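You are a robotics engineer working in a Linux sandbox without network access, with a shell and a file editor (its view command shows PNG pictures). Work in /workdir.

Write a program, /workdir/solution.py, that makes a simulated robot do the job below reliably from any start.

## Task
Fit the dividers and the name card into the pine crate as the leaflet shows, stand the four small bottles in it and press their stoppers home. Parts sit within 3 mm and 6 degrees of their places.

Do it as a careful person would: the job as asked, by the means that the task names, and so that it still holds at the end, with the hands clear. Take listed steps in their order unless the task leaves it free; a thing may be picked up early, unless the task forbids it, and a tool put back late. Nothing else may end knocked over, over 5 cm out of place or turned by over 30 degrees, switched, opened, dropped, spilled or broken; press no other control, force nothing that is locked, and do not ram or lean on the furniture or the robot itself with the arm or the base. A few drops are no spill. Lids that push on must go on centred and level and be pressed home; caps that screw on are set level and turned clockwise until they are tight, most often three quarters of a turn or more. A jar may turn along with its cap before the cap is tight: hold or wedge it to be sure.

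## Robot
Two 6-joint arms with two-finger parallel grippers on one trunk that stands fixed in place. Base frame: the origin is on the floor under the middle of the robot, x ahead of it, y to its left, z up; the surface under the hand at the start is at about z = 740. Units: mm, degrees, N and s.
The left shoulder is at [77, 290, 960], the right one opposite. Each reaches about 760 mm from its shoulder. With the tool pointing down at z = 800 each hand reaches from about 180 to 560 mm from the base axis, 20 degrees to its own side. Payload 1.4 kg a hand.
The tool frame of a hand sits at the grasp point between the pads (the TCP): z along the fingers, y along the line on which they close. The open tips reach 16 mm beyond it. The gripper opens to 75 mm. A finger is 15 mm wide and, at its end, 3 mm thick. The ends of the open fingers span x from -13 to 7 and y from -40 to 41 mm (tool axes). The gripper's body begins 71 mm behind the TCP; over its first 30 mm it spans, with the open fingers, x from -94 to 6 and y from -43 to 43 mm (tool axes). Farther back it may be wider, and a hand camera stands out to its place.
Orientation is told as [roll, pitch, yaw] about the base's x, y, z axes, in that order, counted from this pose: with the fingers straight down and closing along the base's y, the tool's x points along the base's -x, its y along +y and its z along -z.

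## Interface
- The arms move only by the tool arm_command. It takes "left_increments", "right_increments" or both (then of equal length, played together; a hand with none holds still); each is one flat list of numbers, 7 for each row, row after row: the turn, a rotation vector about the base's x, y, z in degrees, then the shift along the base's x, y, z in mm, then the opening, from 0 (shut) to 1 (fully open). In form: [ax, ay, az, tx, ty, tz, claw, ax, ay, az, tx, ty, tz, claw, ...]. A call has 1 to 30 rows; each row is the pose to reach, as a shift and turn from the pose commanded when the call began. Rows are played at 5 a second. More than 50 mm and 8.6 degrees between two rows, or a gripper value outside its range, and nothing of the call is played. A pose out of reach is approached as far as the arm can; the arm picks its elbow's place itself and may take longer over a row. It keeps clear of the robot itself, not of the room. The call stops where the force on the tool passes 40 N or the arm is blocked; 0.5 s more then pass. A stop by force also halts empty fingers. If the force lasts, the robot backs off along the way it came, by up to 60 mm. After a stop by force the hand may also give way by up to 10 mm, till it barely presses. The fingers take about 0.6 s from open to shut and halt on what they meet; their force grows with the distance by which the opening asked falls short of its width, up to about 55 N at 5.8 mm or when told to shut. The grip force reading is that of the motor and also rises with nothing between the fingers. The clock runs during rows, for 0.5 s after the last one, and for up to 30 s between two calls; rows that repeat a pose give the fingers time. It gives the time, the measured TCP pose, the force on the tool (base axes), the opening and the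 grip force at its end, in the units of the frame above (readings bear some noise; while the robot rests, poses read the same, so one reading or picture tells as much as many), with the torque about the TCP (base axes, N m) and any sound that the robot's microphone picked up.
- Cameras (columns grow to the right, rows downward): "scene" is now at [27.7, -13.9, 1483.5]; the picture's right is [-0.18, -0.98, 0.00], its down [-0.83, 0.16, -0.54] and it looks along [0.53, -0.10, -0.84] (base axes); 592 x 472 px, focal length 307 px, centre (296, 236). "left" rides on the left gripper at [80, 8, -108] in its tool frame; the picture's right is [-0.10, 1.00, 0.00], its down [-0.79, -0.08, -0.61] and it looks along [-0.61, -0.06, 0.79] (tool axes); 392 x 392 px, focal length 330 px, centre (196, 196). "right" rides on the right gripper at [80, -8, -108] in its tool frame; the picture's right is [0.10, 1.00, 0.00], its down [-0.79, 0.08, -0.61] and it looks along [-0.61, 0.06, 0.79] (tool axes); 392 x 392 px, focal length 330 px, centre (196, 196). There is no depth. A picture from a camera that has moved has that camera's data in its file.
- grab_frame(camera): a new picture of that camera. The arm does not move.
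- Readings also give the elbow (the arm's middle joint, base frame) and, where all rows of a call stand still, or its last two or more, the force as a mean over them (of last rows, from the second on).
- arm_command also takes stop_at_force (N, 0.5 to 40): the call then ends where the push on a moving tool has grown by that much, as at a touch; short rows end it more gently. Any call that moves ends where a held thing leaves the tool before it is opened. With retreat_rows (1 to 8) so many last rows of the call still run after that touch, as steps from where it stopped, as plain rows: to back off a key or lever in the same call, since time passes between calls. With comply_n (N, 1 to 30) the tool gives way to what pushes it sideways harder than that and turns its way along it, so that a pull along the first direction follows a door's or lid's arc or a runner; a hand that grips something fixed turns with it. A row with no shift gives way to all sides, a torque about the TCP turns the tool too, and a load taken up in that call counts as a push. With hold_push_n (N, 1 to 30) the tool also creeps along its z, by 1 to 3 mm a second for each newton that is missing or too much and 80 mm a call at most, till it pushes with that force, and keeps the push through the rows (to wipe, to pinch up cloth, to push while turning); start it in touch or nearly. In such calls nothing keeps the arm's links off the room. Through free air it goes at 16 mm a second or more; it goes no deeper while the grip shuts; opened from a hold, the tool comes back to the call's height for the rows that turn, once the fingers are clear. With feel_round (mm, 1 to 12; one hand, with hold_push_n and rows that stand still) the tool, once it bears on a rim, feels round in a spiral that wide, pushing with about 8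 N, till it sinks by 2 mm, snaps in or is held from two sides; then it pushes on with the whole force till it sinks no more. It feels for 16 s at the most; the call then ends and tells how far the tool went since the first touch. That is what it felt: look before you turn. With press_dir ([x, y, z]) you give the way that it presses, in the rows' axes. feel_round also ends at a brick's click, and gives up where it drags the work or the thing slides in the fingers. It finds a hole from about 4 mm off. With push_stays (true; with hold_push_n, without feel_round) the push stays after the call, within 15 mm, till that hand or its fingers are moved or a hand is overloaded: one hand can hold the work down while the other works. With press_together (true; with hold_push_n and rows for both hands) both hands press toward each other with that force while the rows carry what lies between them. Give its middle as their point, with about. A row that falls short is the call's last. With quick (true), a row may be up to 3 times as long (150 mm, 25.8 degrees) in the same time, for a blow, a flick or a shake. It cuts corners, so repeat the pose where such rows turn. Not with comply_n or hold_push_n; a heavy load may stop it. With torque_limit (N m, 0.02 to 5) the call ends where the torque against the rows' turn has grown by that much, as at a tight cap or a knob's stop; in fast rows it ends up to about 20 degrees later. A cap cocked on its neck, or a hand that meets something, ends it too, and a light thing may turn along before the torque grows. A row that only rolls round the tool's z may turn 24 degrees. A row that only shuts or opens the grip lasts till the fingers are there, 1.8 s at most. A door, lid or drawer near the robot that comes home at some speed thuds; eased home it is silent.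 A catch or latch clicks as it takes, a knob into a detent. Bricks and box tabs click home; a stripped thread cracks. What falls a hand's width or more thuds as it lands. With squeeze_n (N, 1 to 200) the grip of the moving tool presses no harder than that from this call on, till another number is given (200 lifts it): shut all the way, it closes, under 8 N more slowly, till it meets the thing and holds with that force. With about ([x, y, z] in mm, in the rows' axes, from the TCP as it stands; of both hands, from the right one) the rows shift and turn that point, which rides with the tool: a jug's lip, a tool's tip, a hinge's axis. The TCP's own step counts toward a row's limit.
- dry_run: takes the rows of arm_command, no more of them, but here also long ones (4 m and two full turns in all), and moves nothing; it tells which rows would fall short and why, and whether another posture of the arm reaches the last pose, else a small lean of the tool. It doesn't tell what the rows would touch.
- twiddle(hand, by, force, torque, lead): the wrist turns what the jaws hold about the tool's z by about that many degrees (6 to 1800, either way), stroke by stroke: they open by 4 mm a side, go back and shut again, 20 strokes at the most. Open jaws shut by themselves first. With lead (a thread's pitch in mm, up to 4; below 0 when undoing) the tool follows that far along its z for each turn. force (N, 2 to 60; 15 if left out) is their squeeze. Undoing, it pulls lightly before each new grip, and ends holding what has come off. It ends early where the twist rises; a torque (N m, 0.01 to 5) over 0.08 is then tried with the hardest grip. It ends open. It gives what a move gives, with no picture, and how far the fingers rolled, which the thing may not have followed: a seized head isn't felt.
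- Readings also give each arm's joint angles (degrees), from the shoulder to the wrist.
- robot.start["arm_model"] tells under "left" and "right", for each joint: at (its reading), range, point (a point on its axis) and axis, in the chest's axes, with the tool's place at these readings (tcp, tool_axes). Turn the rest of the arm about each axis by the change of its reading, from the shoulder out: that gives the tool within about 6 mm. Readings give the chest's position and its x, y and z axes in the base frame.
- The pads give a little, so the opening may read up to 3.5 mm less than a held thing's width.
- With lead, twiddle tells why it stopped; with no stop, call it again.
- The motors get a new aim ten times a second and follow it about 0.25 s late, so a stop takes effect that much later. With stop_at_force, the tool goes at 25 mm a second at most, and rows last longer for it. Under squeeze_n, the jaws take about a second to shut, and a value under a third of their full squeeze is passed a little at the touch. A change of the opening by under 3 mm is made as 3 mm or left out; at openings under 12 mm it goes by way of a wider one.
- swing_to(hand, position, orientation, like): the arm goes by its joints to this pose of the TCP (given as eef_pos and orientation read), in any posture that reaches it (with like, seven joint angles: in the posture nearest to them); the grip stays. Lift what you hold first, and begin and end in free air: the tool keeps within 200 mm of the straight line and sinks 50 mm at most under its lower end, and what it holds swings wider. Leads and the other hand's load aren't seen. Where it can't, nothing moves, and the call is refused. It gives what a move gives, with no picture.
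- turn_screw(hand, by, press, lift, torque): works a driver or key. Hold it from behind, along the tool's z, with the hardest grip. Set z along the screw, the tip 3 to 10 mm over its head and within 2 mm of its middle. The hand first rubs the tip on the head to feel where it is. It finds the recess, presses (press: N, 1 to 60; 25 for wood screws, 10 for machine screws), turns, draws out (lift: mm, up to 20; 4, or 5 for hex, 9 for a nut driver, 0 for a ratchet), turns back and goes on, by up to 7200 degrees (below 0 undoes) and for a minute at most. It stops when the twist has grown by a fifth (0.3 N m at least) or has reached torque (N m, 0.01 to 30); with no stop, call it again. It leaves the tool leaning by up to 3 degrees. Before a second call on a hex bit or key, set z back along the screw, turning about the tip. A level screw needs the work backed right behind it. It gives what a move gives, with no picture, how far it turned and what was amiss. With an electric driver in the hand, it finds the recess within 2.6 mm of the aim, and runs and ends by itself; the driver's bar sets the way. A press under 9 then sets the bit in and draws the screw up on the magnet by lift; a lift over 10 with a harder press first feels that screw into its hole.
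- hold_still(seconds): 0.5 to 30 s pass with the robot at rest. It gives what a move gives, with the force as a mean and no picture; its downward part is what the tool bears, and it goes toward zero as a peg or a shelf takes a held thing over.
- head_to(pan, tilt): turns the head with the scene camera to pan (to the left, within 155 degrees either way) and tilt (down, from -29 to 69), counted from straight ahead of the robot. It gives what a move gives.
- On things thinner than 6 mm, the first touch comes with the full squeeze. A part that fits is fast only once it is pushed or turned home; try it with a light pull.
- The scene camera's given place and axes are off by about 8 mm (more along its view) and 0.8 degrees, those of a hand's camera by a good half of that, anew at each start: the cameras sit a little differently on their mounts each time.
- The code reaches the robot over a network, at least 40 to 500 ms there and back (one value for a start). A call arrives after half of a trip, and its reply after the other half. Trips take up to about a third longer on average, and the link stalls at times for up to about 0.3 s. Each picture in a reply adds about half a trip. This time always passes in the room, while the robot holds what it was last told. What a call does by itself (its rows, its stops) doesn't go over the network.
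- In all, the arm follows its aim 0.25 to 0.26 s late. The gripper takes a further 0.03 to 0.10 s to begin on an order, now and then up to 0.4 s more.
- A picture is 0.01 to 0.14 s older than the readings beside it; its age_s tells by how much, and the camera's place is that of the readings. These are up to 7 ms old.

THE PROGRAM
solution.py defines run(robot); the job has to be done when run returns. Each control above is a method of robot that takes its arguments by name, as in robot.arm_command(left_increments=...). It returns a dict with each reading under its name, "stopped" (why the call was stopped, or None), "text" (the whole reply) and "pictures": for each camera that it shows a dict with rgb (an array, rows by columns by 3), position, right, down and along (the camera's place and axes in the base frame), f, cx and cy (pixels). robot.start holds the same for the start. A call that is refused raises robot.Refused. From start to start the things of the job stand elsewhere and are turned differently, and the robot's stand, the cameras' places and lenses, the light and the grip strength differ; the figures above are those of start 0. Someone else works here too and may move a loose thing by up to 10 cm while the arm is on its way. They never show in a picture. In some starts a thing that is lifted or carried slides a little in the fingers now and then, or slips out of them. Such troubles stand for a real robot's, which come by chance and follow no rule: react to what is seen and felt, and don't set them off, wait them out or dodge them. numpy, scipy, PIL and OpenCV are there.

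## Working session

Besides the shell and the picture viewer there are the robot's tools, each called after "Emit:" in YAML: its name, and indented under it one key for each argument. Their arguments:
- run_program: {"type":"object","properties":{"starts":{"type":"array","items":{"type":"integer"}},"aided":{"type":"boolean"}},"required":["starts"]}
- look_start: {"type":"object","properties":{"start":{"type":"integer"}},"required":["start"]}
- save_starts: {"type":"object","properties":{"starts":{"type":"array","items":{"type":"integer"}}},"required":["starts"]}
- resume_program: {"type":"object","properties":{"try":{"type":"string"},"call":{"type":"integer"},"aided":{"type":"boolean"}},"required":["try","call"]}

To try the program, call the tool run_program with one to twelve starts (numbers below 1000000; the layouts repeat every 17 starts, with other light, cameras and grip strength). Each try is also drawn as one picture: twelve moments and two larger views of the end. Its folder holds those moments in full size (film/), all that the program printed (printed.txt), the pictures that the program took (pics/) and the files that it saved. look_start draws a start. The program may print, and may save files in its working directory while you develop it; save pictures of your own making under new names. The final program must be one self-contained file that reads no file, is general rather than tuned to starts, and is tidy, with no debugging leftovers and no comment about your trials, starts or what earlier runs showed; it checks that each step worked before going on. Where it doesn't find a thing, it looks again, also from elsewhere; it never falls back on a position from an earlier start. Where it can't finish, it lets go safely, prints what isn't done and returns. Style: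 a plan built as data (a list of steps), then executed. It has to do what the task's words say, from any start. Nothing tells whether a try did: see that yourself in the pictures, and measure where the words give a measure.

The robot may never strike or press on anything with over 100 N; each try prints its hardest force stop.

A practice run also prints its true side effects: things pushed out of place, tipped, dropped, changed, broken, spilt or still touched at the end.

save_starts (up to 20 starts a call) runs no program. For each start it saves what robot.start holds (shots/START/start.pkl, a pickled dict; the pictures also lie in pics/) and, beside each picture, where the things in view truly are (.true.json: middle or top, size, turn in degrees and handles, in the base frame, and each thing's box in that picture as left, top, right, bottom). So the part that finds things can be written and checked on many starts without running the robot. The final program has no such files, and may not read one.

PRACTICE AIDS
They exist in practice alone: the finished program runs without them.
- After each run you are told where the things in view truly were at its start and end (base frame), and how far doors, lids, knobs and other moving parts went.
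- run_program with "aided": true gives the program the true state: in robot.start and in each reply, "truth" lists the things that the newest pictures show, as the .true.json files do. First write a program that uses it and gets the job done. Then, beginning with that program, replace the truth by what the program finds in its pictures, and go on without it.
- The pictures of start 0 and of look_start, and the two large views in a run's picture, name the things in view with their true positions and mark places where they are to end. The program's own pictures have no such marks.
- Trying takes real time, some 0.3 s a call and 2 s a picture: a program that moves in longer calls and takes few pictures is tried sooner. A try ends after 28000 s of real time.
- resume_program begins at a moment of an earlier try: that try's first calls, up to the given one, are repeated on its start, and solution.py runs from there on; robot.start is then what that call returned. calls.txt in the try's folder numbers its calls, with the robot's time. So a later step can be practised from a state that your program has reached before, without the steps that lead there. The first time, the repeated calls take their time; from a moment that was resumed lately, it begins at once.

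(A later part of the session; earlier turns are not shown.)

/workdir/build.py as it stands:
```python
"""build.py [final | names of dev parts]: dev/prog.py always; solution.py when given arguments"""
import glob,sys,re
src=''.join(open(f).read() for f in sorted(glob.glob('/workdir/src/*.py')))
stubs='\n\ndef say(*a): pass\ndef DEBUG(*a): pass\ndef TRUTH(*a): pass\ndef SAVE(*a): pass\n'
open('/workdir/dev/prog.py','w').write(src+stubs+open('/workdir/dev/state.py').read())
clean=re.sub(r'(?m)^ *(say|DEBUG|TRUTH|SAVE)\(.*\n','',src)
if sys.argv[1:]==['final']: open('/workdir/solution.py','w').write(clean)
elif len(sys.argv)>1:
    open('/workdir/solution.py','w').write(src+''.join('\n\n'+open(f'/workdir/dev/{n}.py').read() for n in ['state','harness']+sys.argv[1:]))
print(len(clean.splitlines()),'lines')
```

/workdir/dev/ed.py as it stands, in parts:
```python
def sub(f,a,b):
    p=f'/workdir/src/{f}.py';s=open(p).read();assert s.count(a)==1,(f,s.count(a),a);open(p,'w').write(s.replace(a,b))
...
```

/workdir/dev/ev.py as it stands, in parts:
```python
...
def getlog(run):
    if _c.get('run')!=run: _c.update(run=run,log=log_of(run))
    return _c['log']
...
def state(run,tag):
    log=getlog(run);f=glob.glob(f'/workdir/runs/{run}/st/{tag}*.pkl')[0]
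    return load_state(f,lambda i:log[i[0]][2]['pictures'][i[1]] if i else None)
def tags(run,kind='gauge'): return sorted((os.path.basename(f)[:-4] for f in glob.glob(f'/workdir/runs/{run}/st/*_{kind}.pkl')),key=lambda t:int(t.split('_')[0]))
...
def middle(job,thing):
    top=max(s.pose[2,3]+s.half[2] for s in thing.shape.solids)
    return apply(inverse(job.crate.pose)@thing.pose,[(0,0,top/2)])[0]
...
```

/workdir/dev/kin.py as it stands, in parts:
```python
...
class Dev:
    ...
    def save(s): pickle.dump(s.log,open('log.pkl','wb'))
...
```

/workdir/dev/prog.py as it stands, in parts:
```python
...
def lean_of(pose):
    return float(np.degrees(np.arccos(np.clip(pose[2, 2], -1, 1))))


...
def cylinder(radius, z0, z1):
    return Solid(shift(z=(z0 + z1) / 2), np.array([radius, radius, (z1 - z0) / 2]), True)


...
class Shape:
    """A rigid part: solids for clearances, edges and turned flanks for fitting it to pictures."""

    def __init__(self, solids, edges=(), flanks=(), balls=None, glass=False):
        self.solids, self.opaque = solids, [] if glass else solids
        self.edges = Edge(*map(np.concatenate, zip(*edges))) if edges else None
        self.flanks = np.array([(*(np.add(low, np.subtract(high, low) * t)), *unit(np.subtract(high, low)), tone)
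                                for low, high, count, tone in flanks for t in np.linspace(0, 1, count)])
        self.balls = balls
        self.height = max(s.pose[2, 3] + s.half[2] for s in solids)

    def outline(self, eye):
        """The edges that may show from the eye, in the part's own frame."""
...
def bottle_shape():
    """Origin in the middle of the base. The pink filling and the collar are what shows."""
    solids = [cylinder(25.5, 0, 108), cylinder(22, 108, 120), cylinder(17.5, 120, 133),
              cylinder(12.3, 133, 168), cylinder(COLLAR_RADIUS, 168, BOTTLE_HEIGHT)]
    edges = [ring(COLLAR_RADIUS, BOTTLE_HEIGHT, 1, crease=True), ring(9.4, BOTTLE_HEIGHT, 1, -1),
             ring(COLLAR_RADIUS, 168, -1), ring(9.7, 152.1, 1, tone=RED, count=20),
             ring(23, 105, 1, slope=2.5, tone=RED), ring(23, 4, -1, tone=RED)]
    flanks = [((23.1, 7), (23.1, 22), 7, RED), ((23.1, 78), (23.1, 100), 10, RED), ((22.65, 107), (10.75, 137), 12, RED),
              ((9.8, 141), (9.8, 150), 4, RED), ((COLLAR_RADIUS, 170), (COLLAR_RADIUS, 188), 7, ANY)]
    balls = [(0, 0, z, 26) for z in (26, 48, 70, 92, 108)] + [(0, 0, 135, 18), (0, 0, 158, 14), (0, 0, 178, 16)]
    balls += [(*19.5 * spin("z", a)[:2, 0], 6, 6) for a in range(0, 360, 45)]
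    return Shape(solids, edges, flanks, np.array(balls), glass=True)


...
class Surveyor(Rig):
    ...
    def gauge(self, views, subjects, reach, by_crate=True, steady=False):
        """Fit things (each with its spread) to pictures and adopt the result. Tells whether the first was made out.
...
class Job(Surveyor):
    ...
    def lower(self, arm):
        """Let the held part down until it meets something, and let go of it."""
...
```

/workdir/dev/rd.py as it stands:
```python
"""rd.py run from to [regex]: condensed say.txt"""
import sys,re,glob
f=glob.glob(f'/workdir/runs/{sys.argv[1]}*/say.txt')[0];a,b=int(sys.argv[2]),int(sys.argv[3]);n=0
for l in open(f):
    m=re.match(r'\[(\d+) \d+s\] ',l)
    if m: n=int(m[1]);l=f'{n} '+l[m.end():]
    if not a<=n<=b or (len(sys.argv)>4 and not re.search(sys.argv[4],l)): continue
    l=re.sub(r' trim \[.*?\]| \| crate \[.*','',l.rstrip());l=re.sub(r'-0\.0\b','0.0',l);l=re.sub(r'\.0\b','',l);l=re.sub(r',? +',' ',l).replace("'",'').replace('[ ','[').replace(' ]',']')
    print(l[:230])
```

```bash
cd /workdir && cat src/a_geometry.py | sed -n 1,159p; cat dev/ev.py | head -60; cat dev/ed.py
```

```text
"""Assemble the bottle crate: two dividers, the name card, four bottles and their stoppers.

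The head camera maps the table. The hand cameras are calibrated on their own fingers and on
the crate, and then measure every part before it is gripped, while it is held and after it is
let go. The job is a list of steps (see plan), each with an action and a check.
Units are mm, degrees and N; poses are 4 x 4 matrices in the robot's base frame.
"""
import contextlib
import functools
import itertools
from collections import Counter, namedtuple

import cv2
import numpy as np
from scipy.ndimage import gaussian_filter1d
from scipy.optimize import least_squares
from scipy.sparse.csgraph import dijkstra
from scipy.spatial.transform import Rotation

TABLE_Z = 740.0
BOARD_Z = 749.0
UP = np.array([0.0, 0.0, 1.0])


class Trouble(Exception):
    """Something did not go as intended; the step may be tried again."""


# ---------------------------------------------------------------------------- geometry

def shift(x=0.0, y=0.0, z=0.0):
    pose = np.tile(np.eye(4), np.broadcast(x, y, z).shape + (1, 1))
    pose[..., 0, 3], pose[..., 1, 3], pose[..., 2, 3] = x, y, z
    return pose


def spin(axis, degrees):
    """Turn about a coordinate axis ("x", "y" or "z"); the angle may be an array."""
    i, j = {"x": (1, 2), "y": (2, 0), "z": (0, 1)}[axis]
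    angle = np.radians(degrees)
    pose = np.tile(np.eye(4), np.shape(angle) + (1, 1))
    pose[..., i, i] = pose[..., j, j] = np.cos(angle)
    pose[..., j, i] = np.sin(angle)
    pose[..., i, j] = -np.sin(angle)
    return pose


def motion(six):
    """Pose from a rotation vector and a shift."""
    pose = np.eye(4)
    pose[:3, :3] = cv2.Rodrigues(np.radians(np.asarray(six[:3], float)))[0]
    pose[:3, 3] = six[3:]
    return pose


def turn_of(pose):
    return Rotation.from_matrix(pose[..., :3, :3]).as_rotvec(degrees=True)


def inverse(pose):
    return np.linalg.inv(pose)


def apply(pose, points):
    return np.asarray(points, float) @ np.swapaxes(pose[..., :3, :3], -1, -2) + pose[..., None, :3, 3]


def place_of(pose):
    return pose[..., :3, 3]


def difference(goal, pose):
    """Turn and shift, in base axes, that lead from pose to goal."""
    return np.concatenate([turn_of(goal @ inverse(pose)), place_of(goal) - place_of(pose)], -1)


def moved(pose, six):
    """The pose turned about its own origin and shifted, in base axes."""
    result = motion(six)
    result[:3, :3] = result[:3, :3] @ pose[:3, :3]
    result[:3, 3] += pose[:3, 3]
    return result


def about(point, six):
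    """The motion that turns about a point and shifts, in base axes."""
    return moved(shift(*point), six) @ shift(*-point)


def between(start, end, count):
    """Poses along the straight line from start (left out) to end."""
    step = difference(end, start)
    return np.array([moved(start, step * (k + 1) / count) for k in range(count)])


def norm(vectors):
    return np.linalg.norm(vectors, axis=-1)


def unit(vectors):
    return vectors / np.maximum(norm(vectors), 1e-9)[..., None]


def dot(a, b):
    return (a * b).sum(-1)


def lean_of(pose):
    return float(np.degrees(np.arccos(np.clip(pose[2, 2], -1, 1))))


def heading_of(pose):
    """The direction in which the pose's z axis leans."""
    return float(np.degrees(np.arctan2(pose[1, 2], pose[0, 2])))


Solid = namedtuple("Solid", "pose half round")


def box(x0, x1, y0, y1, z0, z1):
    low, high = np.array([x0, y0, z0], float), np.array([x1, y1, z1], float)
    return Solid(shift(*(low + high) / 2), abs(high - low) / 2, False)


def cylinder(radius, z0, z1):
    return Solid(shift(z=(z0 + z1) / 2), np.array([radius, radius, (z1 - z0) / 2]), True)


class Solids:
    """Boxes and cylinders, for distances and for lines of sight."""

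    def __init__(self, solids):
        self.inward = inverse(np.array([s.pose for s in solids]).reshape(-1, 4, 4))
        self.half = np.array([s.half for s in solids]).reshape(-1, 1, 3)
        self.round = np.array([s.round for s in solids], bool)

    def distance(self, points):
        """Distance of each point from the nearest solid, below zero inside it."""
        local = apply(self.inward, points.reshape(-1, 3))
        beyond = abs(local) - self.half
        beyond[self.round, :, 0] = norm(local[self.round, :, :2]) - self.half[self.round, :, 0]
        beyond[self.round, :, 1] = -1e3
        distance = norm(np.maximum(beyond, 0)) + np.minimum(beyond.max(-1), 0)
        return distance.min(0, initial=1e3).reshape(points.shape[:-1])

    def hide(self, eye, points):
        """Which points lie behind a solid, seen from the eye."""
        half = self.half - 0.6
        start = apply(self.inward, eye[None])
        ray = apply(self.inward, points) - start + 1e-7
        ends = np.array([(-half - start) / ray, (half - start) / ray])
        enter, leave = ends.min(0), ends.max(0)
        a, b = dot(ray[..., :2], ray[..., :2]), dot(ray[..., :2], start[..., :2])
        root = b * b - a * (dot(start[..., :2], start[..., :2]) - half[..., 0] ** 2)
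        reach = np.sign(root) * np.sqrt(abs(root))
        enter[self.round, :, 0] = ((-b - reach) / a)[self.round]
        leave[self.round, :, 0] = ((-b + reach) / a)[self.round]
        enter, leave = enter.max(-1), leave.min(-1)
        return ((enter < leave) & (enter < 1) & (leave > 0)).any(0)
"""offline re-run of saved gauge calls, against the truth"""
from off import *
import prog,os,re
_c={}
def getlog(run):
    if _c.get('run')!=run: _c.update(run=run,log=log_of(run))
    return _c['log']
def base_of(run):
    return int(os.path.basename(sorted(glob.glob(f'/workdir/runs/{run}/st/*_step.pkl'))[0])[:3]) if getlog(run)[0][2].get('time_s',0)>1 else 0
def state(run,tag):
    log=getlog(run);f=glob.glob(f'/workdir/runs/{run}/st/{tag}*.pkl')[0]
    return load_state(f,lambda i:log[i[0]][2]['pictures'][i[1]] if i else None)
def tags(run,kind='gauge'): return sorted((os.path.basename(f)[:-4] for f in glob.glob(f'/workdir/runs/{run}/st/*_{kind}.pkl')),key=lambda t:int(t.split('_')[0]))
def origin(run):
    if _c.get('o',(None,))[0]!=run:
        _c['o']=(run,next(np.array(t['centre'])+(5,0,-35) for n,k,o in getlog(run) for t in o.get('truth') or [] if 'bottle crate' in t['name']))
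    return _c['o'][1]
def truth_at(run,n):
    log=getlog(run);T=[];n-=base_of(run)
    while log[n][0]=='grab_frame': T+=[t for t in log[n][2]['truth'] if 'centre' in t];n-=1
    return T
def middle(job,thing):
    top=max(s.pose[2,3]+s.half[2] for s in thing.shape.solids)
    return apply(inverse(job.crate.pose)@thing.pose,[(0,0,top/2)])[0]
def error(run,n,job,thing):
    key={'bottle':'wine bottle'}.get(thing.name,thing.name);m=middle(job,thing);o=origin(run)
    T=[t for t in truth_at(run,n) if key in t['name']]
    if not T: return None,None
    t=min(T,key=lambda t:norm(t['centre']-o-m))
    return (m-(t['centre']-o),t) if norm(t['centre']-o-m)<25 else (None,None)
if __name__=='__main__':
  for run in sys.argv[2:]:
    line='';last=None
    for tag in tags(run):
        job,views,subjects,reach,hands=state(run,tag);n=int(tag.split('_')[0]);th=list(subjects)[0]
        if not hands or not re.search(sys.argv[1],th.name): continue
        if last is not None and n-last>15 and th in [a.held for a in job.arms]: line+='\n'
        last=n;ok=job.gauge(views,subjects,reach,hands);e,t=error(run,n,job,th)
        line+=f' {n}'+('' if ok else '!')+(':?' if e is None else ':(%.1f %.1f %.1f)'%tuple(e))+('' if e is None or th.name!='stopper' or th in [a.held for a in job.arms] else 'z%d'%t['centre'][2])
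    print(run,'\n'+line)
def sub(f,a,b):
    p=f'/workdir/src/{f}.py';s=open(p).read();assert s.count(a)==1,(f,s.count(a),a);open(p,'w').write(s.replace(a,b))
def span(f,a,b,new):
    p=f'/workdir/src/{f}.py';s=open(p).read();assert s.count(a)==1,(f,s.count(a),a);i=s.index(a);j=s.index(b,i+1) if b else len(s);open(p,'w').write(s[:i]+new+s[j:])
```

```bash
cd /workdir && grep -n "opaque\|glass" src/* && cat > dev/e60.py <<'E'
from ed import *
sub('b_shapes','''    """A rigid part: solids for clearances, edges and turned flanks for fitting it to pictures."""

    def __init__(self, solids, edges=(), flanks=(), balls=None, glass=False):
        self.solids, self.opaque = solids, [] if glass else solids''','''    """A rigid part: solids for clearances, edges and turned flanks for fitting it to pictures."""

    def __init__(self, solids, edges=(), flanks=(), balls=None, opaque=None):
        self.solids, self.opaque = solids, opaque or solids''')
sub('b_shapes','np.array(balls), glass=True)','np.array(balls), opaque=[cylinder(21, 8, 100)])')
E
cat > dev/t60.py <<'E'
from ev import *
for run in sys.argv[1:]:
  for tag in tags(run):
    job,views,subjects,reach,by,steady=state(run,tag);th=list(subjects)[0]
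    if th.shape is not prog.BOTTLE: continue
    out=[]
    for op in ([],[prog.cylinder(21,8,100)]):
        job,views,subjects,reach,by,steady=state(run,tag);th=list(subjects)[0]
        th.shape.opaque=op
        msgs=[];prog.say=lambda *a:msgs.append(a)
        ok=job.gauge(views,subjects,reach,by,steady)
        m=[a for a in msgs if a[0]=='gauge'][-1]
        out.append(f"{ok} n{m[4][0]} {m[6][0]:.2f} {th.middle.round(1)}")
    if out[0]!=out[1]: print(tag,round(prog.lean_of(th.pose)),' | '.join(out))
E
cd dev && python3 e60.py && cd .. && python3 build.py && cd dev && cat off.py | head -50 && OMP_NUM_THREADS=1 python3 t60.py 023_start130 022_start131
```

```text
src/b_shapes.py:40:    def __init__(self, solids, edges=(), flanks=(), balls=None, glass=False):
src/b_shapes.py:41:        self.solids, self.opaque = solids, [] if glass else solids
src/b_shapes.py:110:    return Shape(solids, edges, flanks, np.array(balls), glass=True)
src/b_shapes.py:126:    opaque = []
src/d_vision.py:111:        solids = Solids(screens + [Solid(pose @ s.pose, s.half, s.round) for s in shape.opaque])
src/e2_finding.py:7:# Samples of a bottle's picture: height on its axis, offset across it, and the weights of pink and of pale glass
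2165 lines
# offline access to logged runs
import sys,pickle,glob,time
sys.path.insert(0,'/workdir/dev')
from prog import *
import prog
np.set_printoptions(precision=2,suppress=True,linewidth=200)
def log_of(name):
    if isinstance(name,int): name=f'00[78]_start{name}'
    f=open(glob.glob(f'/workdir/runs/{name}/log.pkl')[0],'rb');log=[pickle.load(f)]
    if isinstance(log[0],list): return log[0]
    while True:
        try: log.append(pickle.load(f))
        except Exception: return log
class Still:
    """a robot that only hands out logged pictures"""
    Refused=RuntimeError
    def __init__(s,log): s.start=log[0][2];s.cur=None
    def grab_frame(s,camera): return s.cur
def replay(name):
    """gives rig, and list of (index, camera, view)"""
    log=log_of(name);rob=Still(log);rig=Rig(rob);views=[];truth={}
    for i,(n,k,o) in enumerate(log):
        if 'left_eef_pos' in o: [a.read(o) for a in rig.arms]
        for t in o.get('truth') or []:
            if 'centre' in t: truth[t['name'],tuple(t['centre'])]=t
        if n=='grab_frame':
            rob.cur=o;c=k['camera']
            v=rig.overview() if c=='scene' else rig.view(rig.arms[c=='right'])
            v.index=i;v.cam=c;v.raw=o['pictures'][c];views.append(v)
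    return rig,views,list(truth.values())
def truth_things(truth):
    for t in truth:
        if t['name']=='long divider': B=np.array(t['centre'][:2])+[20,-230]
    board=shift(*B,749);things=[Thing('crate',CRATE,board.copy())]
    for n,s,xy in RACKS: things.append(Thing(n,s,board@shift(*xy)))
    for t in truth:
        c=t.get('centre')
        if 'wine bottle' in t['name']: things.append(Thing('bottle',BOTTLE,shift(*c)@spin('x',90*(t['tilt']>45))@shift(z=-95),3))
        if 'stopper' in t['name']: things.append(Thing('stopper',STOPPER,shift(*c)@spin('x',t['tilt'])@shift(z=-15.5),3))
    return board,things
def image(v,sc=2):
    return cv2.resize(np.clip(v.rgb-12,0,255).astype(np.uint8),None,fx=sc,fy=sc,interpolation=cv2.INTER_CUBIC)
def mark(im,v,shape,pose,camera=None,col=(0,255,255),screens=None):
    camera=v.pose if camera is None else camera;sc=im.shape[0]/v.rgb.shape[0]
    T=inverse(camera)@pose;o=shape.outline(place_of(inverse(T)))
    P=o.points
    S=Solids((screens or [])+[Solid(pose@s.pose,s.half,s.round) for s in shape.opaque])
    keep=~S.hide(place_of(camera),apply(pose,P+.3*unit(o.outward)))
    for u in v.pixels(apply(T,P[keep]))*sc:
        if abs(u).max()<1e4: cv2.circle(im,(int(u[0]*8-4),int(u[1]*8-4)),5,col,-1,cv2.LINE_AA,3)
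301_gauge 91 False n[67] 0.45 [587.8 -20.9 774.2] | True n[42] 0.47 [580.7 -17.5 771.5]
306_gauge 88 True n[79] 0.53 [587.5 -21.2 776.1] | True n[54] 0.53 [587.  -23.2 775.9]
308_gauge 88 False n[78, 54] 0.44 [587.5 -21.2 776.1] | True n[53, 57] 0.61 [584.9 -21.3 776.5]
315_gauge 89 True n[70] 0.47 [586.1 -24.  777.3] | True n[54] 0.52 [586.6 -23.5 776.1]
317_gauge 88 False n[71, 62] 0.44 [586.1 -24.  777.3] | True n[55, 46] 0.56 [585.4 -24.8 777.9]
323_gauge 90 True n[67] 0.46 [586.2 -24.4 775.9] | True n[49] 0.50 [588.  -24.5 773.6]
325_gauge 89 True n[66, 72] 0.45 [586.1 -26.  776.1] | True n[53, 33] 0.49 [585.7 -25.2 776. ]
329_gauge 89 False n[22] 0.18 [586.1 -26.  776.1] | True n[15] 0.48 [585.4 -26.3 801.5]
333_gauge 92 False n[24] 0.20 [586.1 -26.  776.1] | True n[15] 0.50 [439.   -3.1 804.6]
```

```bash
cd /workdir && echo /workdir/runs/022_start128/st/133_step.pkl > dev/resume.txt && python3 build.py x_try && cat build.py && cat dev/x_try.py 2>/dev/null | head -120
```

```text
2165 lines
"""build.py [final | names of dev parts]: dev/prog.py always; solution.py when given arguments"""
import glob,sys,re
src=''.join(open(f).read() for f in sorted(glob.glob('/workdir/src/*.py')))
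stubs='\n\ndef say(*a): pass\ndef DEBUG(*a): pass\ndef TRUTH(*a): pass\ndef SAVE(*a): pass\n'
open('/workdir/dev/prog.py','w').write(src+stubs+open('/workdir/dev/state.py').read())
clean=re.sub(r'(?m)^ *(say|DEBUG|TRUTH|SAVE)\(.*\n','',src)
if sys.argv[1:]==['final']: open('/workdir/solution.py','w').write(clean)
elif len(sys.argv)>1:
    open('/workdir/solution.py','w').write(src+''.join('\n\n'+open(f'/workdir/dev/{n}.py').read() for n in ['state','harness']+sys.argv[1:]))
print(len(clean.splitlines()),'lines')
def body(robot):
    job=resumed(robot) or Job(robot);steps=plan()
    execute(job,steps);finish(job,steps)
run=harness(body)
```

Emit:
resume_program:
  try: "022_start128"
  call: 133

```text
start 128: the program ran to its end; ended at 1687 s after 536 calls; force stops 0; side effects: none; picture: runs/024_start128/film.png
truly, at the start (base frame, mm): long divider middle [415.0, 270.0, 786.0], turned -90.0 degrees; short divider middle [505.0, 270.0, 786.0], turned -90.0 degrees; name card middle [335.0, 270.0, 775.0], turned -90.0 degrees; small rhubarb wine bottle middle [291.0, -310.0, 844.0], turned -89.0 degrees; small rhubarb wine bottle middle [278.0, 27.0, 844.0], turned -29.0 degrees; small rhubarb wine bottle middle [490.0, -482.0, 765.0], turned 179.0 degrees; small rhubarb wine bottle middle [491.0, -285.0, 844.0], turned 111.0 degrees; cork stopper middle [533.0, -14.0, 764.0], turned -117.0 degrees; cork stopper middle [322.0, -132.0, 764.0], turned 18.0 degrees; cork stopper middle [482.0, -103.0, 764.0], turned -72.0 degrees; cork stopper middle [271.0, -379.0, 755.0], turned 113.0 degrees; pine bottle crate middle [430.0, 40.0, 784.0], turned -90.0 degrees; green work board middle [435.0, 40.0, 752.0], turned -90.0 degrees
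truly, at the end (base frame, mm): long divider middle [436.0, 40.0, 794.0], turned -90.0 degrees; short divider middle [435.0, 40.0, 794.0], turned 0.0 degrees; name card middle [365.0, 40.0, 820.0], turned -90.0 degrees; small rhubarb wine bottle middle [466.0, 6.0, 852.0], turned -32.0 degrees; small rhubarb wine bottle middle [467.0, 75.0, 852.0], turned 32.0 degrees; small rhubarb wine bottle middle [404.0, 7.0, 852.0], turned -42.0 degrees; small rhubarb wine bottle middle [404.0, 75.0, 852.0], turned 169.0 degrees; cork stopper middle [404.0, 7.0, 945.0], turned -169.0 degrees; cork stopper middle [467.0, 75.0, 945.0], turned 51.0 degrees; cork stopper middle [466.0, 6.0, 945.0], turned -62.0 degrees; cork stopper middle [404.0, 75.0, 945.0], turned -98.0 degrees
Trouble in 'have all stoppers within reach': the stopper is not where it was seen
Trouble in 'put in the stopper of the front right bottle': found no part that could be brought there
Trouble in 'put in the stopper of the front right bottle': found no part that could be brought there
The crate is complete.
calls 537 sim 1686.6 real 1458 cpu 147
```

```bash
cd /workdir && python3 dev/rd.py 024_start128 133 200 | cut -c1-260; python3 dev/rd.py 024_start128 400 536 "=====|TROUBLE|plan|survey" | cut -c1-260
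```

```text
133 ===== have all stoppers within reach
136 survey None [(array([273. -375. 740.]) 0 1) (array([323. -129. 749.]) 0 1) (array([482. -99. 749.]) 0 0.98) (array([255. 61. 740.]) 0 0.64) (array([216. -344. 740.]) 0 0.56)]
136 look left 161 1 [38. 121. 222.]
139 survey left [(array([483. -100. 748.]) 0 0.87) (array([534. -9. 749.]) 0 0.8)]
139 updated stopper 1
139 plan stopper [534. -9. 765.] 0 left tilt 25 0 lean 0 score 15 (array([356. -197. 749.]) 0)
142 look right 1 1 [-124. -267. 135.]
145 gauge [stopper crate] n [[0 68] [55 55]] sup [0.92 0.92] x [[-0.2 0.2 -0.1 1 0.3 -0.2] [0.1 -0.2 -0.1 0.4 1.7 -1] [0.2 -0.1 0 1.2 3 -3.2]]
147 look right 24 1 [-229. -220. 227.]
149 gauge [stopper crate] n [[0 16] [34 62]] sup [0.53 0.96] x [[0 0 -0.2 0.2 -2.1 -0.7] [0.2 -0.1 0 -0.1 -0.5 -1.2] [0 0 0 2.2 1.5 0.6]]
151 survey right [(array([484. -99. 746.]) 0 0.9)]
151 updated stopper 2
151 TROUBLE the stopper is not where it was seen
151 ===== have all stoppers within reach
153 survey None [(array([494. -282. 748.]) 0 0.97) (array([291. -306. 750.]) 0 0.93) (array([276. 29. 750.]) 0 0.87) (array([494. -386. 765.]) 90 0.65)]
153 survey None [(array([273. -375. 740.]) 0 1) (array([323. -129. 749.]) 0 1) (array([482. -99. 749.]) 0 0.98) (array([556. 38. 749.]) 0 0.7) (array([255. 62. 740.]) 0 0.62) (array([458. -411. 740.]) 0 0.59) (array([274. -348. 74
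154 survey None [(array([273. -375. 740.]) 0 1) (array([323. -129. 749.]) 0 1) (array([482. -99. 749.]) 0 0.98) (array([556. 38. 749.]) 0 0.69) (array([457. -463. 740.]) 0 0.58) (array([254. 60. 740.]) 0 0.58) (array([274. -349. 7
154 look left 156 1 [16. 134. 223.]
157 survey left [(array([575. 56. 755.]) 74 0.85) (array([482. -100. 748.]) 0 0.83)]
157 updated stopper 3
157 ===== have all stoppers within reach
157 ===== have all stoppers within reach
157 ===== have all stoppers within reach
157 ===== stand the back left bottle in the crate
157 plan bottle [276. 29. 845.] 0 left tilt 40 [-2. 0. 180.] lean 0 score 38 direct
160 gauge [bottle] n [[124]] sup [0.94] x [[-0.6 0 0 1.5 -0.4 2]]
162 gauge [bottle] n [[122 111]] sup [0.89] x [[0 0 0 0.6 0.1 -0.5] [-0.1 0 0 0.6 -0.2 -0.6]]
164 closed 26.2 lag [-0.69 -0.75 0.08] off [-0.04 -0.04 -0.12 0.53 0.53 -0.36]
165 lifted 26.2 [0.43 -0.67 0.52]
166 gauge [bottle] n [[86]] sup [0.89] x [[0.2 0 -0.2 -0.3 0 0.3]]
167 survey None [(array([495. -282. 748.]) 0 0.97) (array([291. -306. 750.]) 0 0.95) (array([494. -385. 765.]) 90 0.66)]
168 look right 119 0.9 [-95. -246. 182.]
172 gauge [bottle crate] n [[84 78 0] [0 139 0]] sup [0.87 0.94] x [[0 0.2 0 -1 -0.5 -1.7] [0 -0.1 -0.1 -0.3 -1 -0.3] [0 0 0 0 0 0] [-0.1 0.1 0.1 -0.1 0 0.2]]
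177 gauge [bottle crate] calm n [[80 81 0] [0 134 0]] sup [0.8 0.94] x [[0 0 0 0.2 0 0] [0 0 0 -0.2 0 0] [0 0 0 0 0 0] [0 0.2 0 -0.1 0 0.1]]
177 aim [[-0.8 -0.5 -0.9]] lag [-0.68 -0.48 -0.79]
178 pass lag [0.42 -0.58 0.44] (0 0)
179 pass lag [1.59 -1.2 1.62] (0 0)
180 pass lag [0.43 -1.04 1.33] (0 0)
184 gauge [bottle crate] calm n [[90 71 0] [35 131 0]] sup [0.77 0.92] x [[-0.1 0 0 -0.6 -0.5 0.8] [0 0 0 -0.2 0.3 0.1] [0 0 0 0 0 0] [0 -0.2 0 0.3 0 -0.4]]
184 aim [[0.3 -1 1.9]] lag [0.39 -0. 0.91]
190 gauge [bottle crate] calm n [[91 69 0] [35 131 0]] sup [0.77 0.93] x [[0 -0.1 0 -0.2 0.7 0.2] [0 0 0 0.2 -0.1 0] [0 0 0 0 0 0] [0 -0.2 0 0.2 0 -0.3]]
190 aim [[-0.6 0.4 0.3]] lag [-0.62 0.22 0.06]
191 land lag [1.45 0.35 1.53]
192 release lag [-0. -0.04 0.49]
195 look left 232 0.9 [26. 259. 202.]
200 gauge [bottle crate] n [[129 125 0] [163 132 0]] sup [0.88 0.92] x [[0 -0.3 0.1 -2.6 -2 0.2] [-0.1 -0.2 0 -1.1 0.2 0.1] [0 0 0 0 0 0] [0.1 0.2 0 0.7 0.3 0]]
200 ===== stand the back right bottle in the crate
200 plan bottle [292. -306. 845.] 0 right tilt 35 [-2. 0. 180.] lean 0 score 39 direct
456 ===== put in the stopper of the back left bottle
456 plan stopper [323. -129. 764.] 0 left tilt 25 [-4. 0. 32.] lean 0 score 33 direct
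467 survey None []
487 ===== press home the stopper of the back left bottle
497 ===== put in the stopper of the back right bottle
497 plan stopper [482. -100. 763.] 0 right tilt 30 [-5. 0. 32.] lean 0 score 32 direct
507 survey None []
535 ===== press home the stopper of the back right bottle
```

```bash
cd /workdir && ls runs/024_start128/dbg | head -5; python3 -c "
from PIL import Image
ims=[Image.open(f'runs/024_start128/dbg/{n}.jpg') for n in (145,149)]
w=max(i.size[0] for i in ims);h=max(i.size[1] for i in ims)
o=Image.new('RGB',(w,2*h))
for k,i in enumerate(ims): o.paste(i,(0,k*h))
o.thumbnail((1400,1400)); o.save('v/a.png')
"; sed -n 130,160p runs/024_start128/calls.txt | cut -c1-200; python3 dev/rd.py 024_start128 536 700 "=====|TROUBLE|plan|survey|look" | cut -c1-260
```

```text
145.jpg
149.jpg
160.jpg
162.jpg
166.jpg
130 328.1 s arm_command
131 330.7 s arm_command
132 331.0 s grab_frame
133 331.5 s grab_frame
134 338.2 s arm_command
135 344.4 s arm_command
136 344.7 s grab_frame
137 348.1 s arm_command
138 354.1 s arm_command
139 354.4 s grab_frame
140 359.4 s arm_command
141 365.4 s arm_command
142 365.7 s grab_frame
143 371.4 s arm_command
144 375.7 s arm_command
145 376.0 s grab_frame
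146 380.7 s arm_command
147 381.0 s grab_frame
148 385.3 s arm_command
149 385.6 s grab_frame
150 388.6 s arm_command
151 396.1 s arm_command
152 403.2 s arm_command
153 403.5 s grab_frame
154 405.4 s grab_frame
155 408.6 s arm_command
156 414.6 s arm_command
157 414.9 s grab_frame
158 446.9 s arm_command
159 454.7 s arm_command
160 455.0 s grab_frame
544 ===== put in the stopper of the front left bottle
544 plan stopper [273. -375. 755.] 0 right tilt 30 [-5. 0. 32.] lean 0 score 30 direct
554 survey None []
558 look left 24 0.95 [-18. 267. 107.]
578 ===== press home the stopper of the front left bottle
586 ===== put in the stopper of the front right bottle
586 TROUBLE found no part that could be brought there
586 ===== put in the stopper of the front right bottle
590 survey None []
590 survey None [(array([556. 34. 749.]) 0 0.9) (array([629. 14. 740.]) 0 0.7) (array([629. 109. 740.]) 0 0.64) (array([216. -344. 740.]) 0 0.6) (array([537. 107. 749.]) 0 0.58)]
591 survey None [(array([556. 34. 749.]) 0 0.9) (array([629. 14. 740.]) 0 0.69) (array([630. 109. 740.]) 0 0.68) (array([537. 107. 749.]) 0 0.58)]
591 look left 27 1 [29. 212. 239.]
593 survey left [(array([579. 55. 755.]) 74 0.79)]
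593 TROUBLE found no part that could be brought there
593 ===== put in the stopper of the front right bottle
595 survey None []
595 survey None [(array([556. 34. 749.]) 0 0.9) (array([629. 14. 740.]) 0 0.7) (array([625. 112. 740.]) 0 0.6) (array([537. 107. 749.]) 0 0.58)]
596 survey None [(array([556. 34. 749.]) 0 0.9) (array([629. 14. 740.]) 0 0.69) (array([625. 112. 740.]) 0 0.62) (array([537. 107. 749.]) 0 0.58)]
596 look left 16 1 [-124. 226. 118.]
598 survey left []
598 look left 244 0.5 [-74. 186. 318.]
600 survey left [(array([575. 58. 757.]) 72 0.9)]
600 plan stopper [567. 45. 762.] 72 right tilt 30 [3. 0. 32.] lean 72 score 15 (array([326. -168. 749.]) 0)
611 survey None []
620 plan stopper [327. -167. 764.] 0 left tilt 25 [-4. 0. 32.] lean 0 score 33 direct
631 survey None []
632 look right 25 0.95 [-81. -268. 110.]
650 ===== press home the stopper of the front right bottle
659 ===== look over the bottles
659 look left 187 0.81 [-142. -17. 250.]
661 look right 68 0.81 [71. -292. 134.]
665 ===== clear the hands
```

View /workdir/v/a.png

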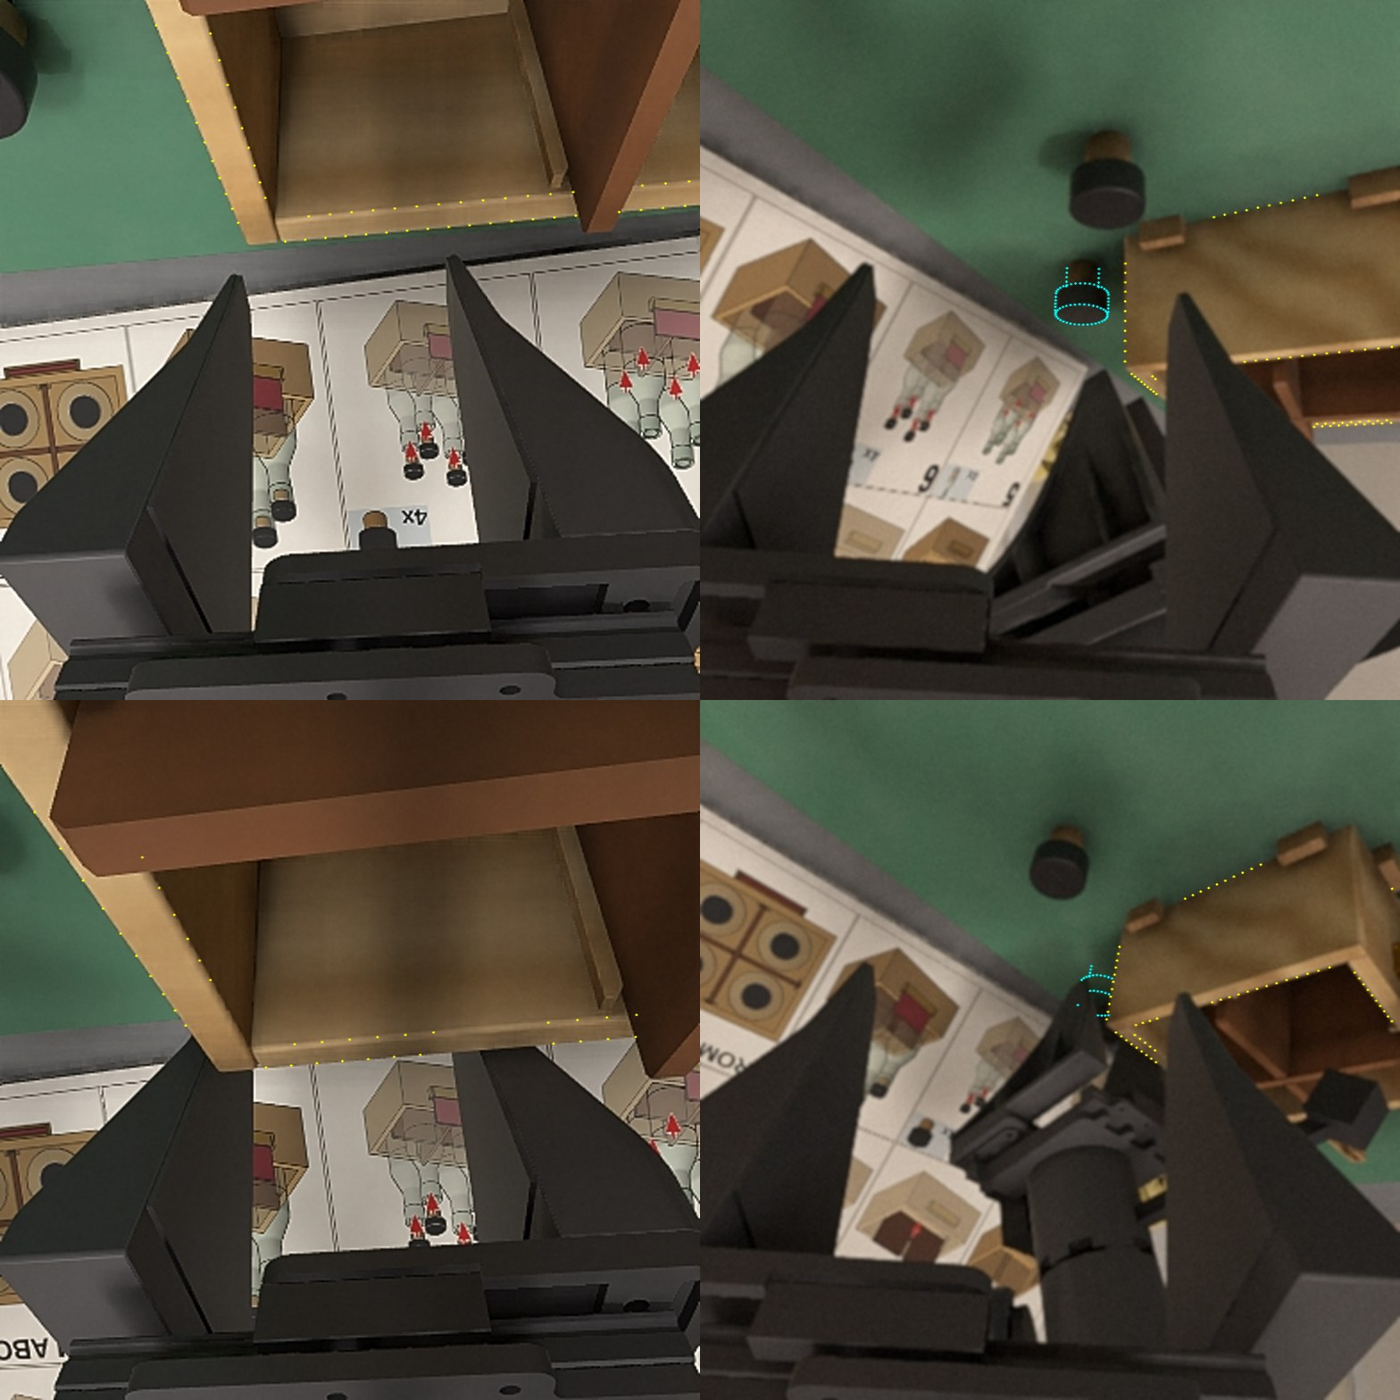

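```bash
cd /workdir && python3 dev/rd.py 022_start128 133 165 | cut -c1-200; cd dev; python3 - <<'E'
from ev import *
log=getlog('024_start128')
for i in range(6,26):
    n,k,o=log[i]
    print(i+133,n,k.get('camera'),o.get('time_s'),o.get('left_eef_pos'),o.get('left_orientation'),repr([l for l in o.get('text','').splitlines() if 'sound' in l.lower() or 'hear' in l.lower()]))
E
```

```text
133 askew 84 71 [3.3 -0.1 0.5 0.2 2.5 -0.5]
133 gauge [name card crate] n [[60 45] [74 155]] sup [0.8 0.93] x [[0.1 0 0 -0.5 -0.1 -0.2] [0 0 0 0 0.3 0.1] [-0.2 -0.1 0.6 0.3 0.5 -2.1]]
133 ===== have all stoppers within reach
136 survey None [(array([273. -375. 740.]) 0 1) (array([323. -129. 749.]) 0 1) (array([482. -99. 749.]) 0 0.98) (array([260. 64. 740.]) 0 0.67)]
136 look left 161 1 [38. 121. 222.]
139 survey left [(array([483. -99. 748.]) 0 0.91) (array([533. -10. 749.]) 0 0.85)]
139 updated stopper 1
139 plan stopper [533. -10. 764.] 0 left tilt 25 0 lean 0 score 14 (array([356. -197. 749.]) 0)
142 gauge [stopper] n [[0]] sup [0.] x [[0 0 0 0 0 0]]
144 gauge [stopper] n [[0 0]] sup [0.] x [[0 0 0 0 0 0]]
146 closed 0 lag [-1.03 -0.11 -1.03] off [-0.06 -0.01 0.03 -1.38 0.14 -0.5]
146 TROUBLE the fingers missed the stopper
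146 ===== have all stoppers within reach
151 survey None [(array([495. -282. 748.]) 0 0.97) (array([291. -306. 750.]) 0 0.93) (array([276. 29. 750.]) 0 0.86) (array([494. -386. 765.]) 90 0.62)]
151 survey None [(array([273. -375. 740.]) 0 1) (array([323. -129. 749.]) 0 1) (array([482. -99. 749.]) 0 0.98) (array([255. 61. 740.]) 0 0.67) (array([274. -349. 749.]) 0 0.6)]
151 plan stopper [533. -10. 764.] 0 left tilt 25 0 lean 0 score 14 (array([356. -197. 749.]) 0)
154 gauge [stopper] n [[0]] sup [0.] x [[0 0 0 0 0 0]]
156 gauge [stopper] n [[0 0]] sup [0.] x [[0 0 0 0 0 0]]
158 closed 0 lag [1.34 0.22 0.89] off [-0.16 0.19 0.02 1.69 -0.14 0.2]
158 TROUBLE the fingers missed the stopper
158 ===== have all stoppers within reach
163 survey None [(array([494. -282. 748.]) 0 0.97) (array([291. -306. 750.]) 0 0.95) (array([276. 29. 750.]) 0 0.86) (array([512. -389. 766.]) 90 0.53)]
163 survey None [(array([273. -375. 740.]) 0 1) (array([323. -129. 749.]) 0 1) (array([482. -99. 749.]) 0 0.98) (array([215. -344. 740.]) 0 0.57)]
163 plan stopper [533. -10. 764.] 0 left tilt 25 0 lean 0 score 14 (array([356. -197. 749.]) 0)
139 grab_frame left None None None []
140 arm_command None 359.4 [552.7, 52.9, 903.9] [19.7, -6.2, -118.9] []
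141 arm_command None 365.4 [504.0, -28.0, 848.8] [-6.3, -27.7, 5.3] []
142 grab_frame left None None None []
143 arm_command None 371.4 [503.8, -28.0, 848.4] [-6.2, -27.7, 5.3] []
144 arm_command None 375.7 [503.7, -27.9, 848.2] [-6.2, -27.7, 5.2] []
145 grab_frame right None None None []
146 arm_command None 380.7 [516.6, -26.1, 811.4] [-5.5, -27.9, 5.1] []
147 grab_frame left None None None []
148 arm_command None 385.3 [516.7, -26.1, 811.4] [-5.5, -27.9, 5.1] []
149 grab_frame right None None None []
150 arm_command None 388.6 [516.0, -24.3, 849.6] [-5.2, -27.6, 5.0] []
151 arm_command None 396.1 [226.1, 543.0, 1083.9] [0.3, -20.2, 54.7] []
152 arm_command None 403.2 [226.0, 542.8, 1083.8] [0.3, -20.1, 54.7] []
153 grab_frame scene None None None []
154 grab_frame scene None None None []
155 arm_command None 408.6 [225.3, 541.6, 1083.5] [0.3, -19.8, 54.8] []
156 arm_command None 414.6 [512.2, 57.0, 902.4] [17.6, -6.5, -114.3] []
157 grab_frame left None None None []
158 arm_command None 446.9 [513.1, 55.7, 902.9] [17.8, -6.5, -114.6] []
```

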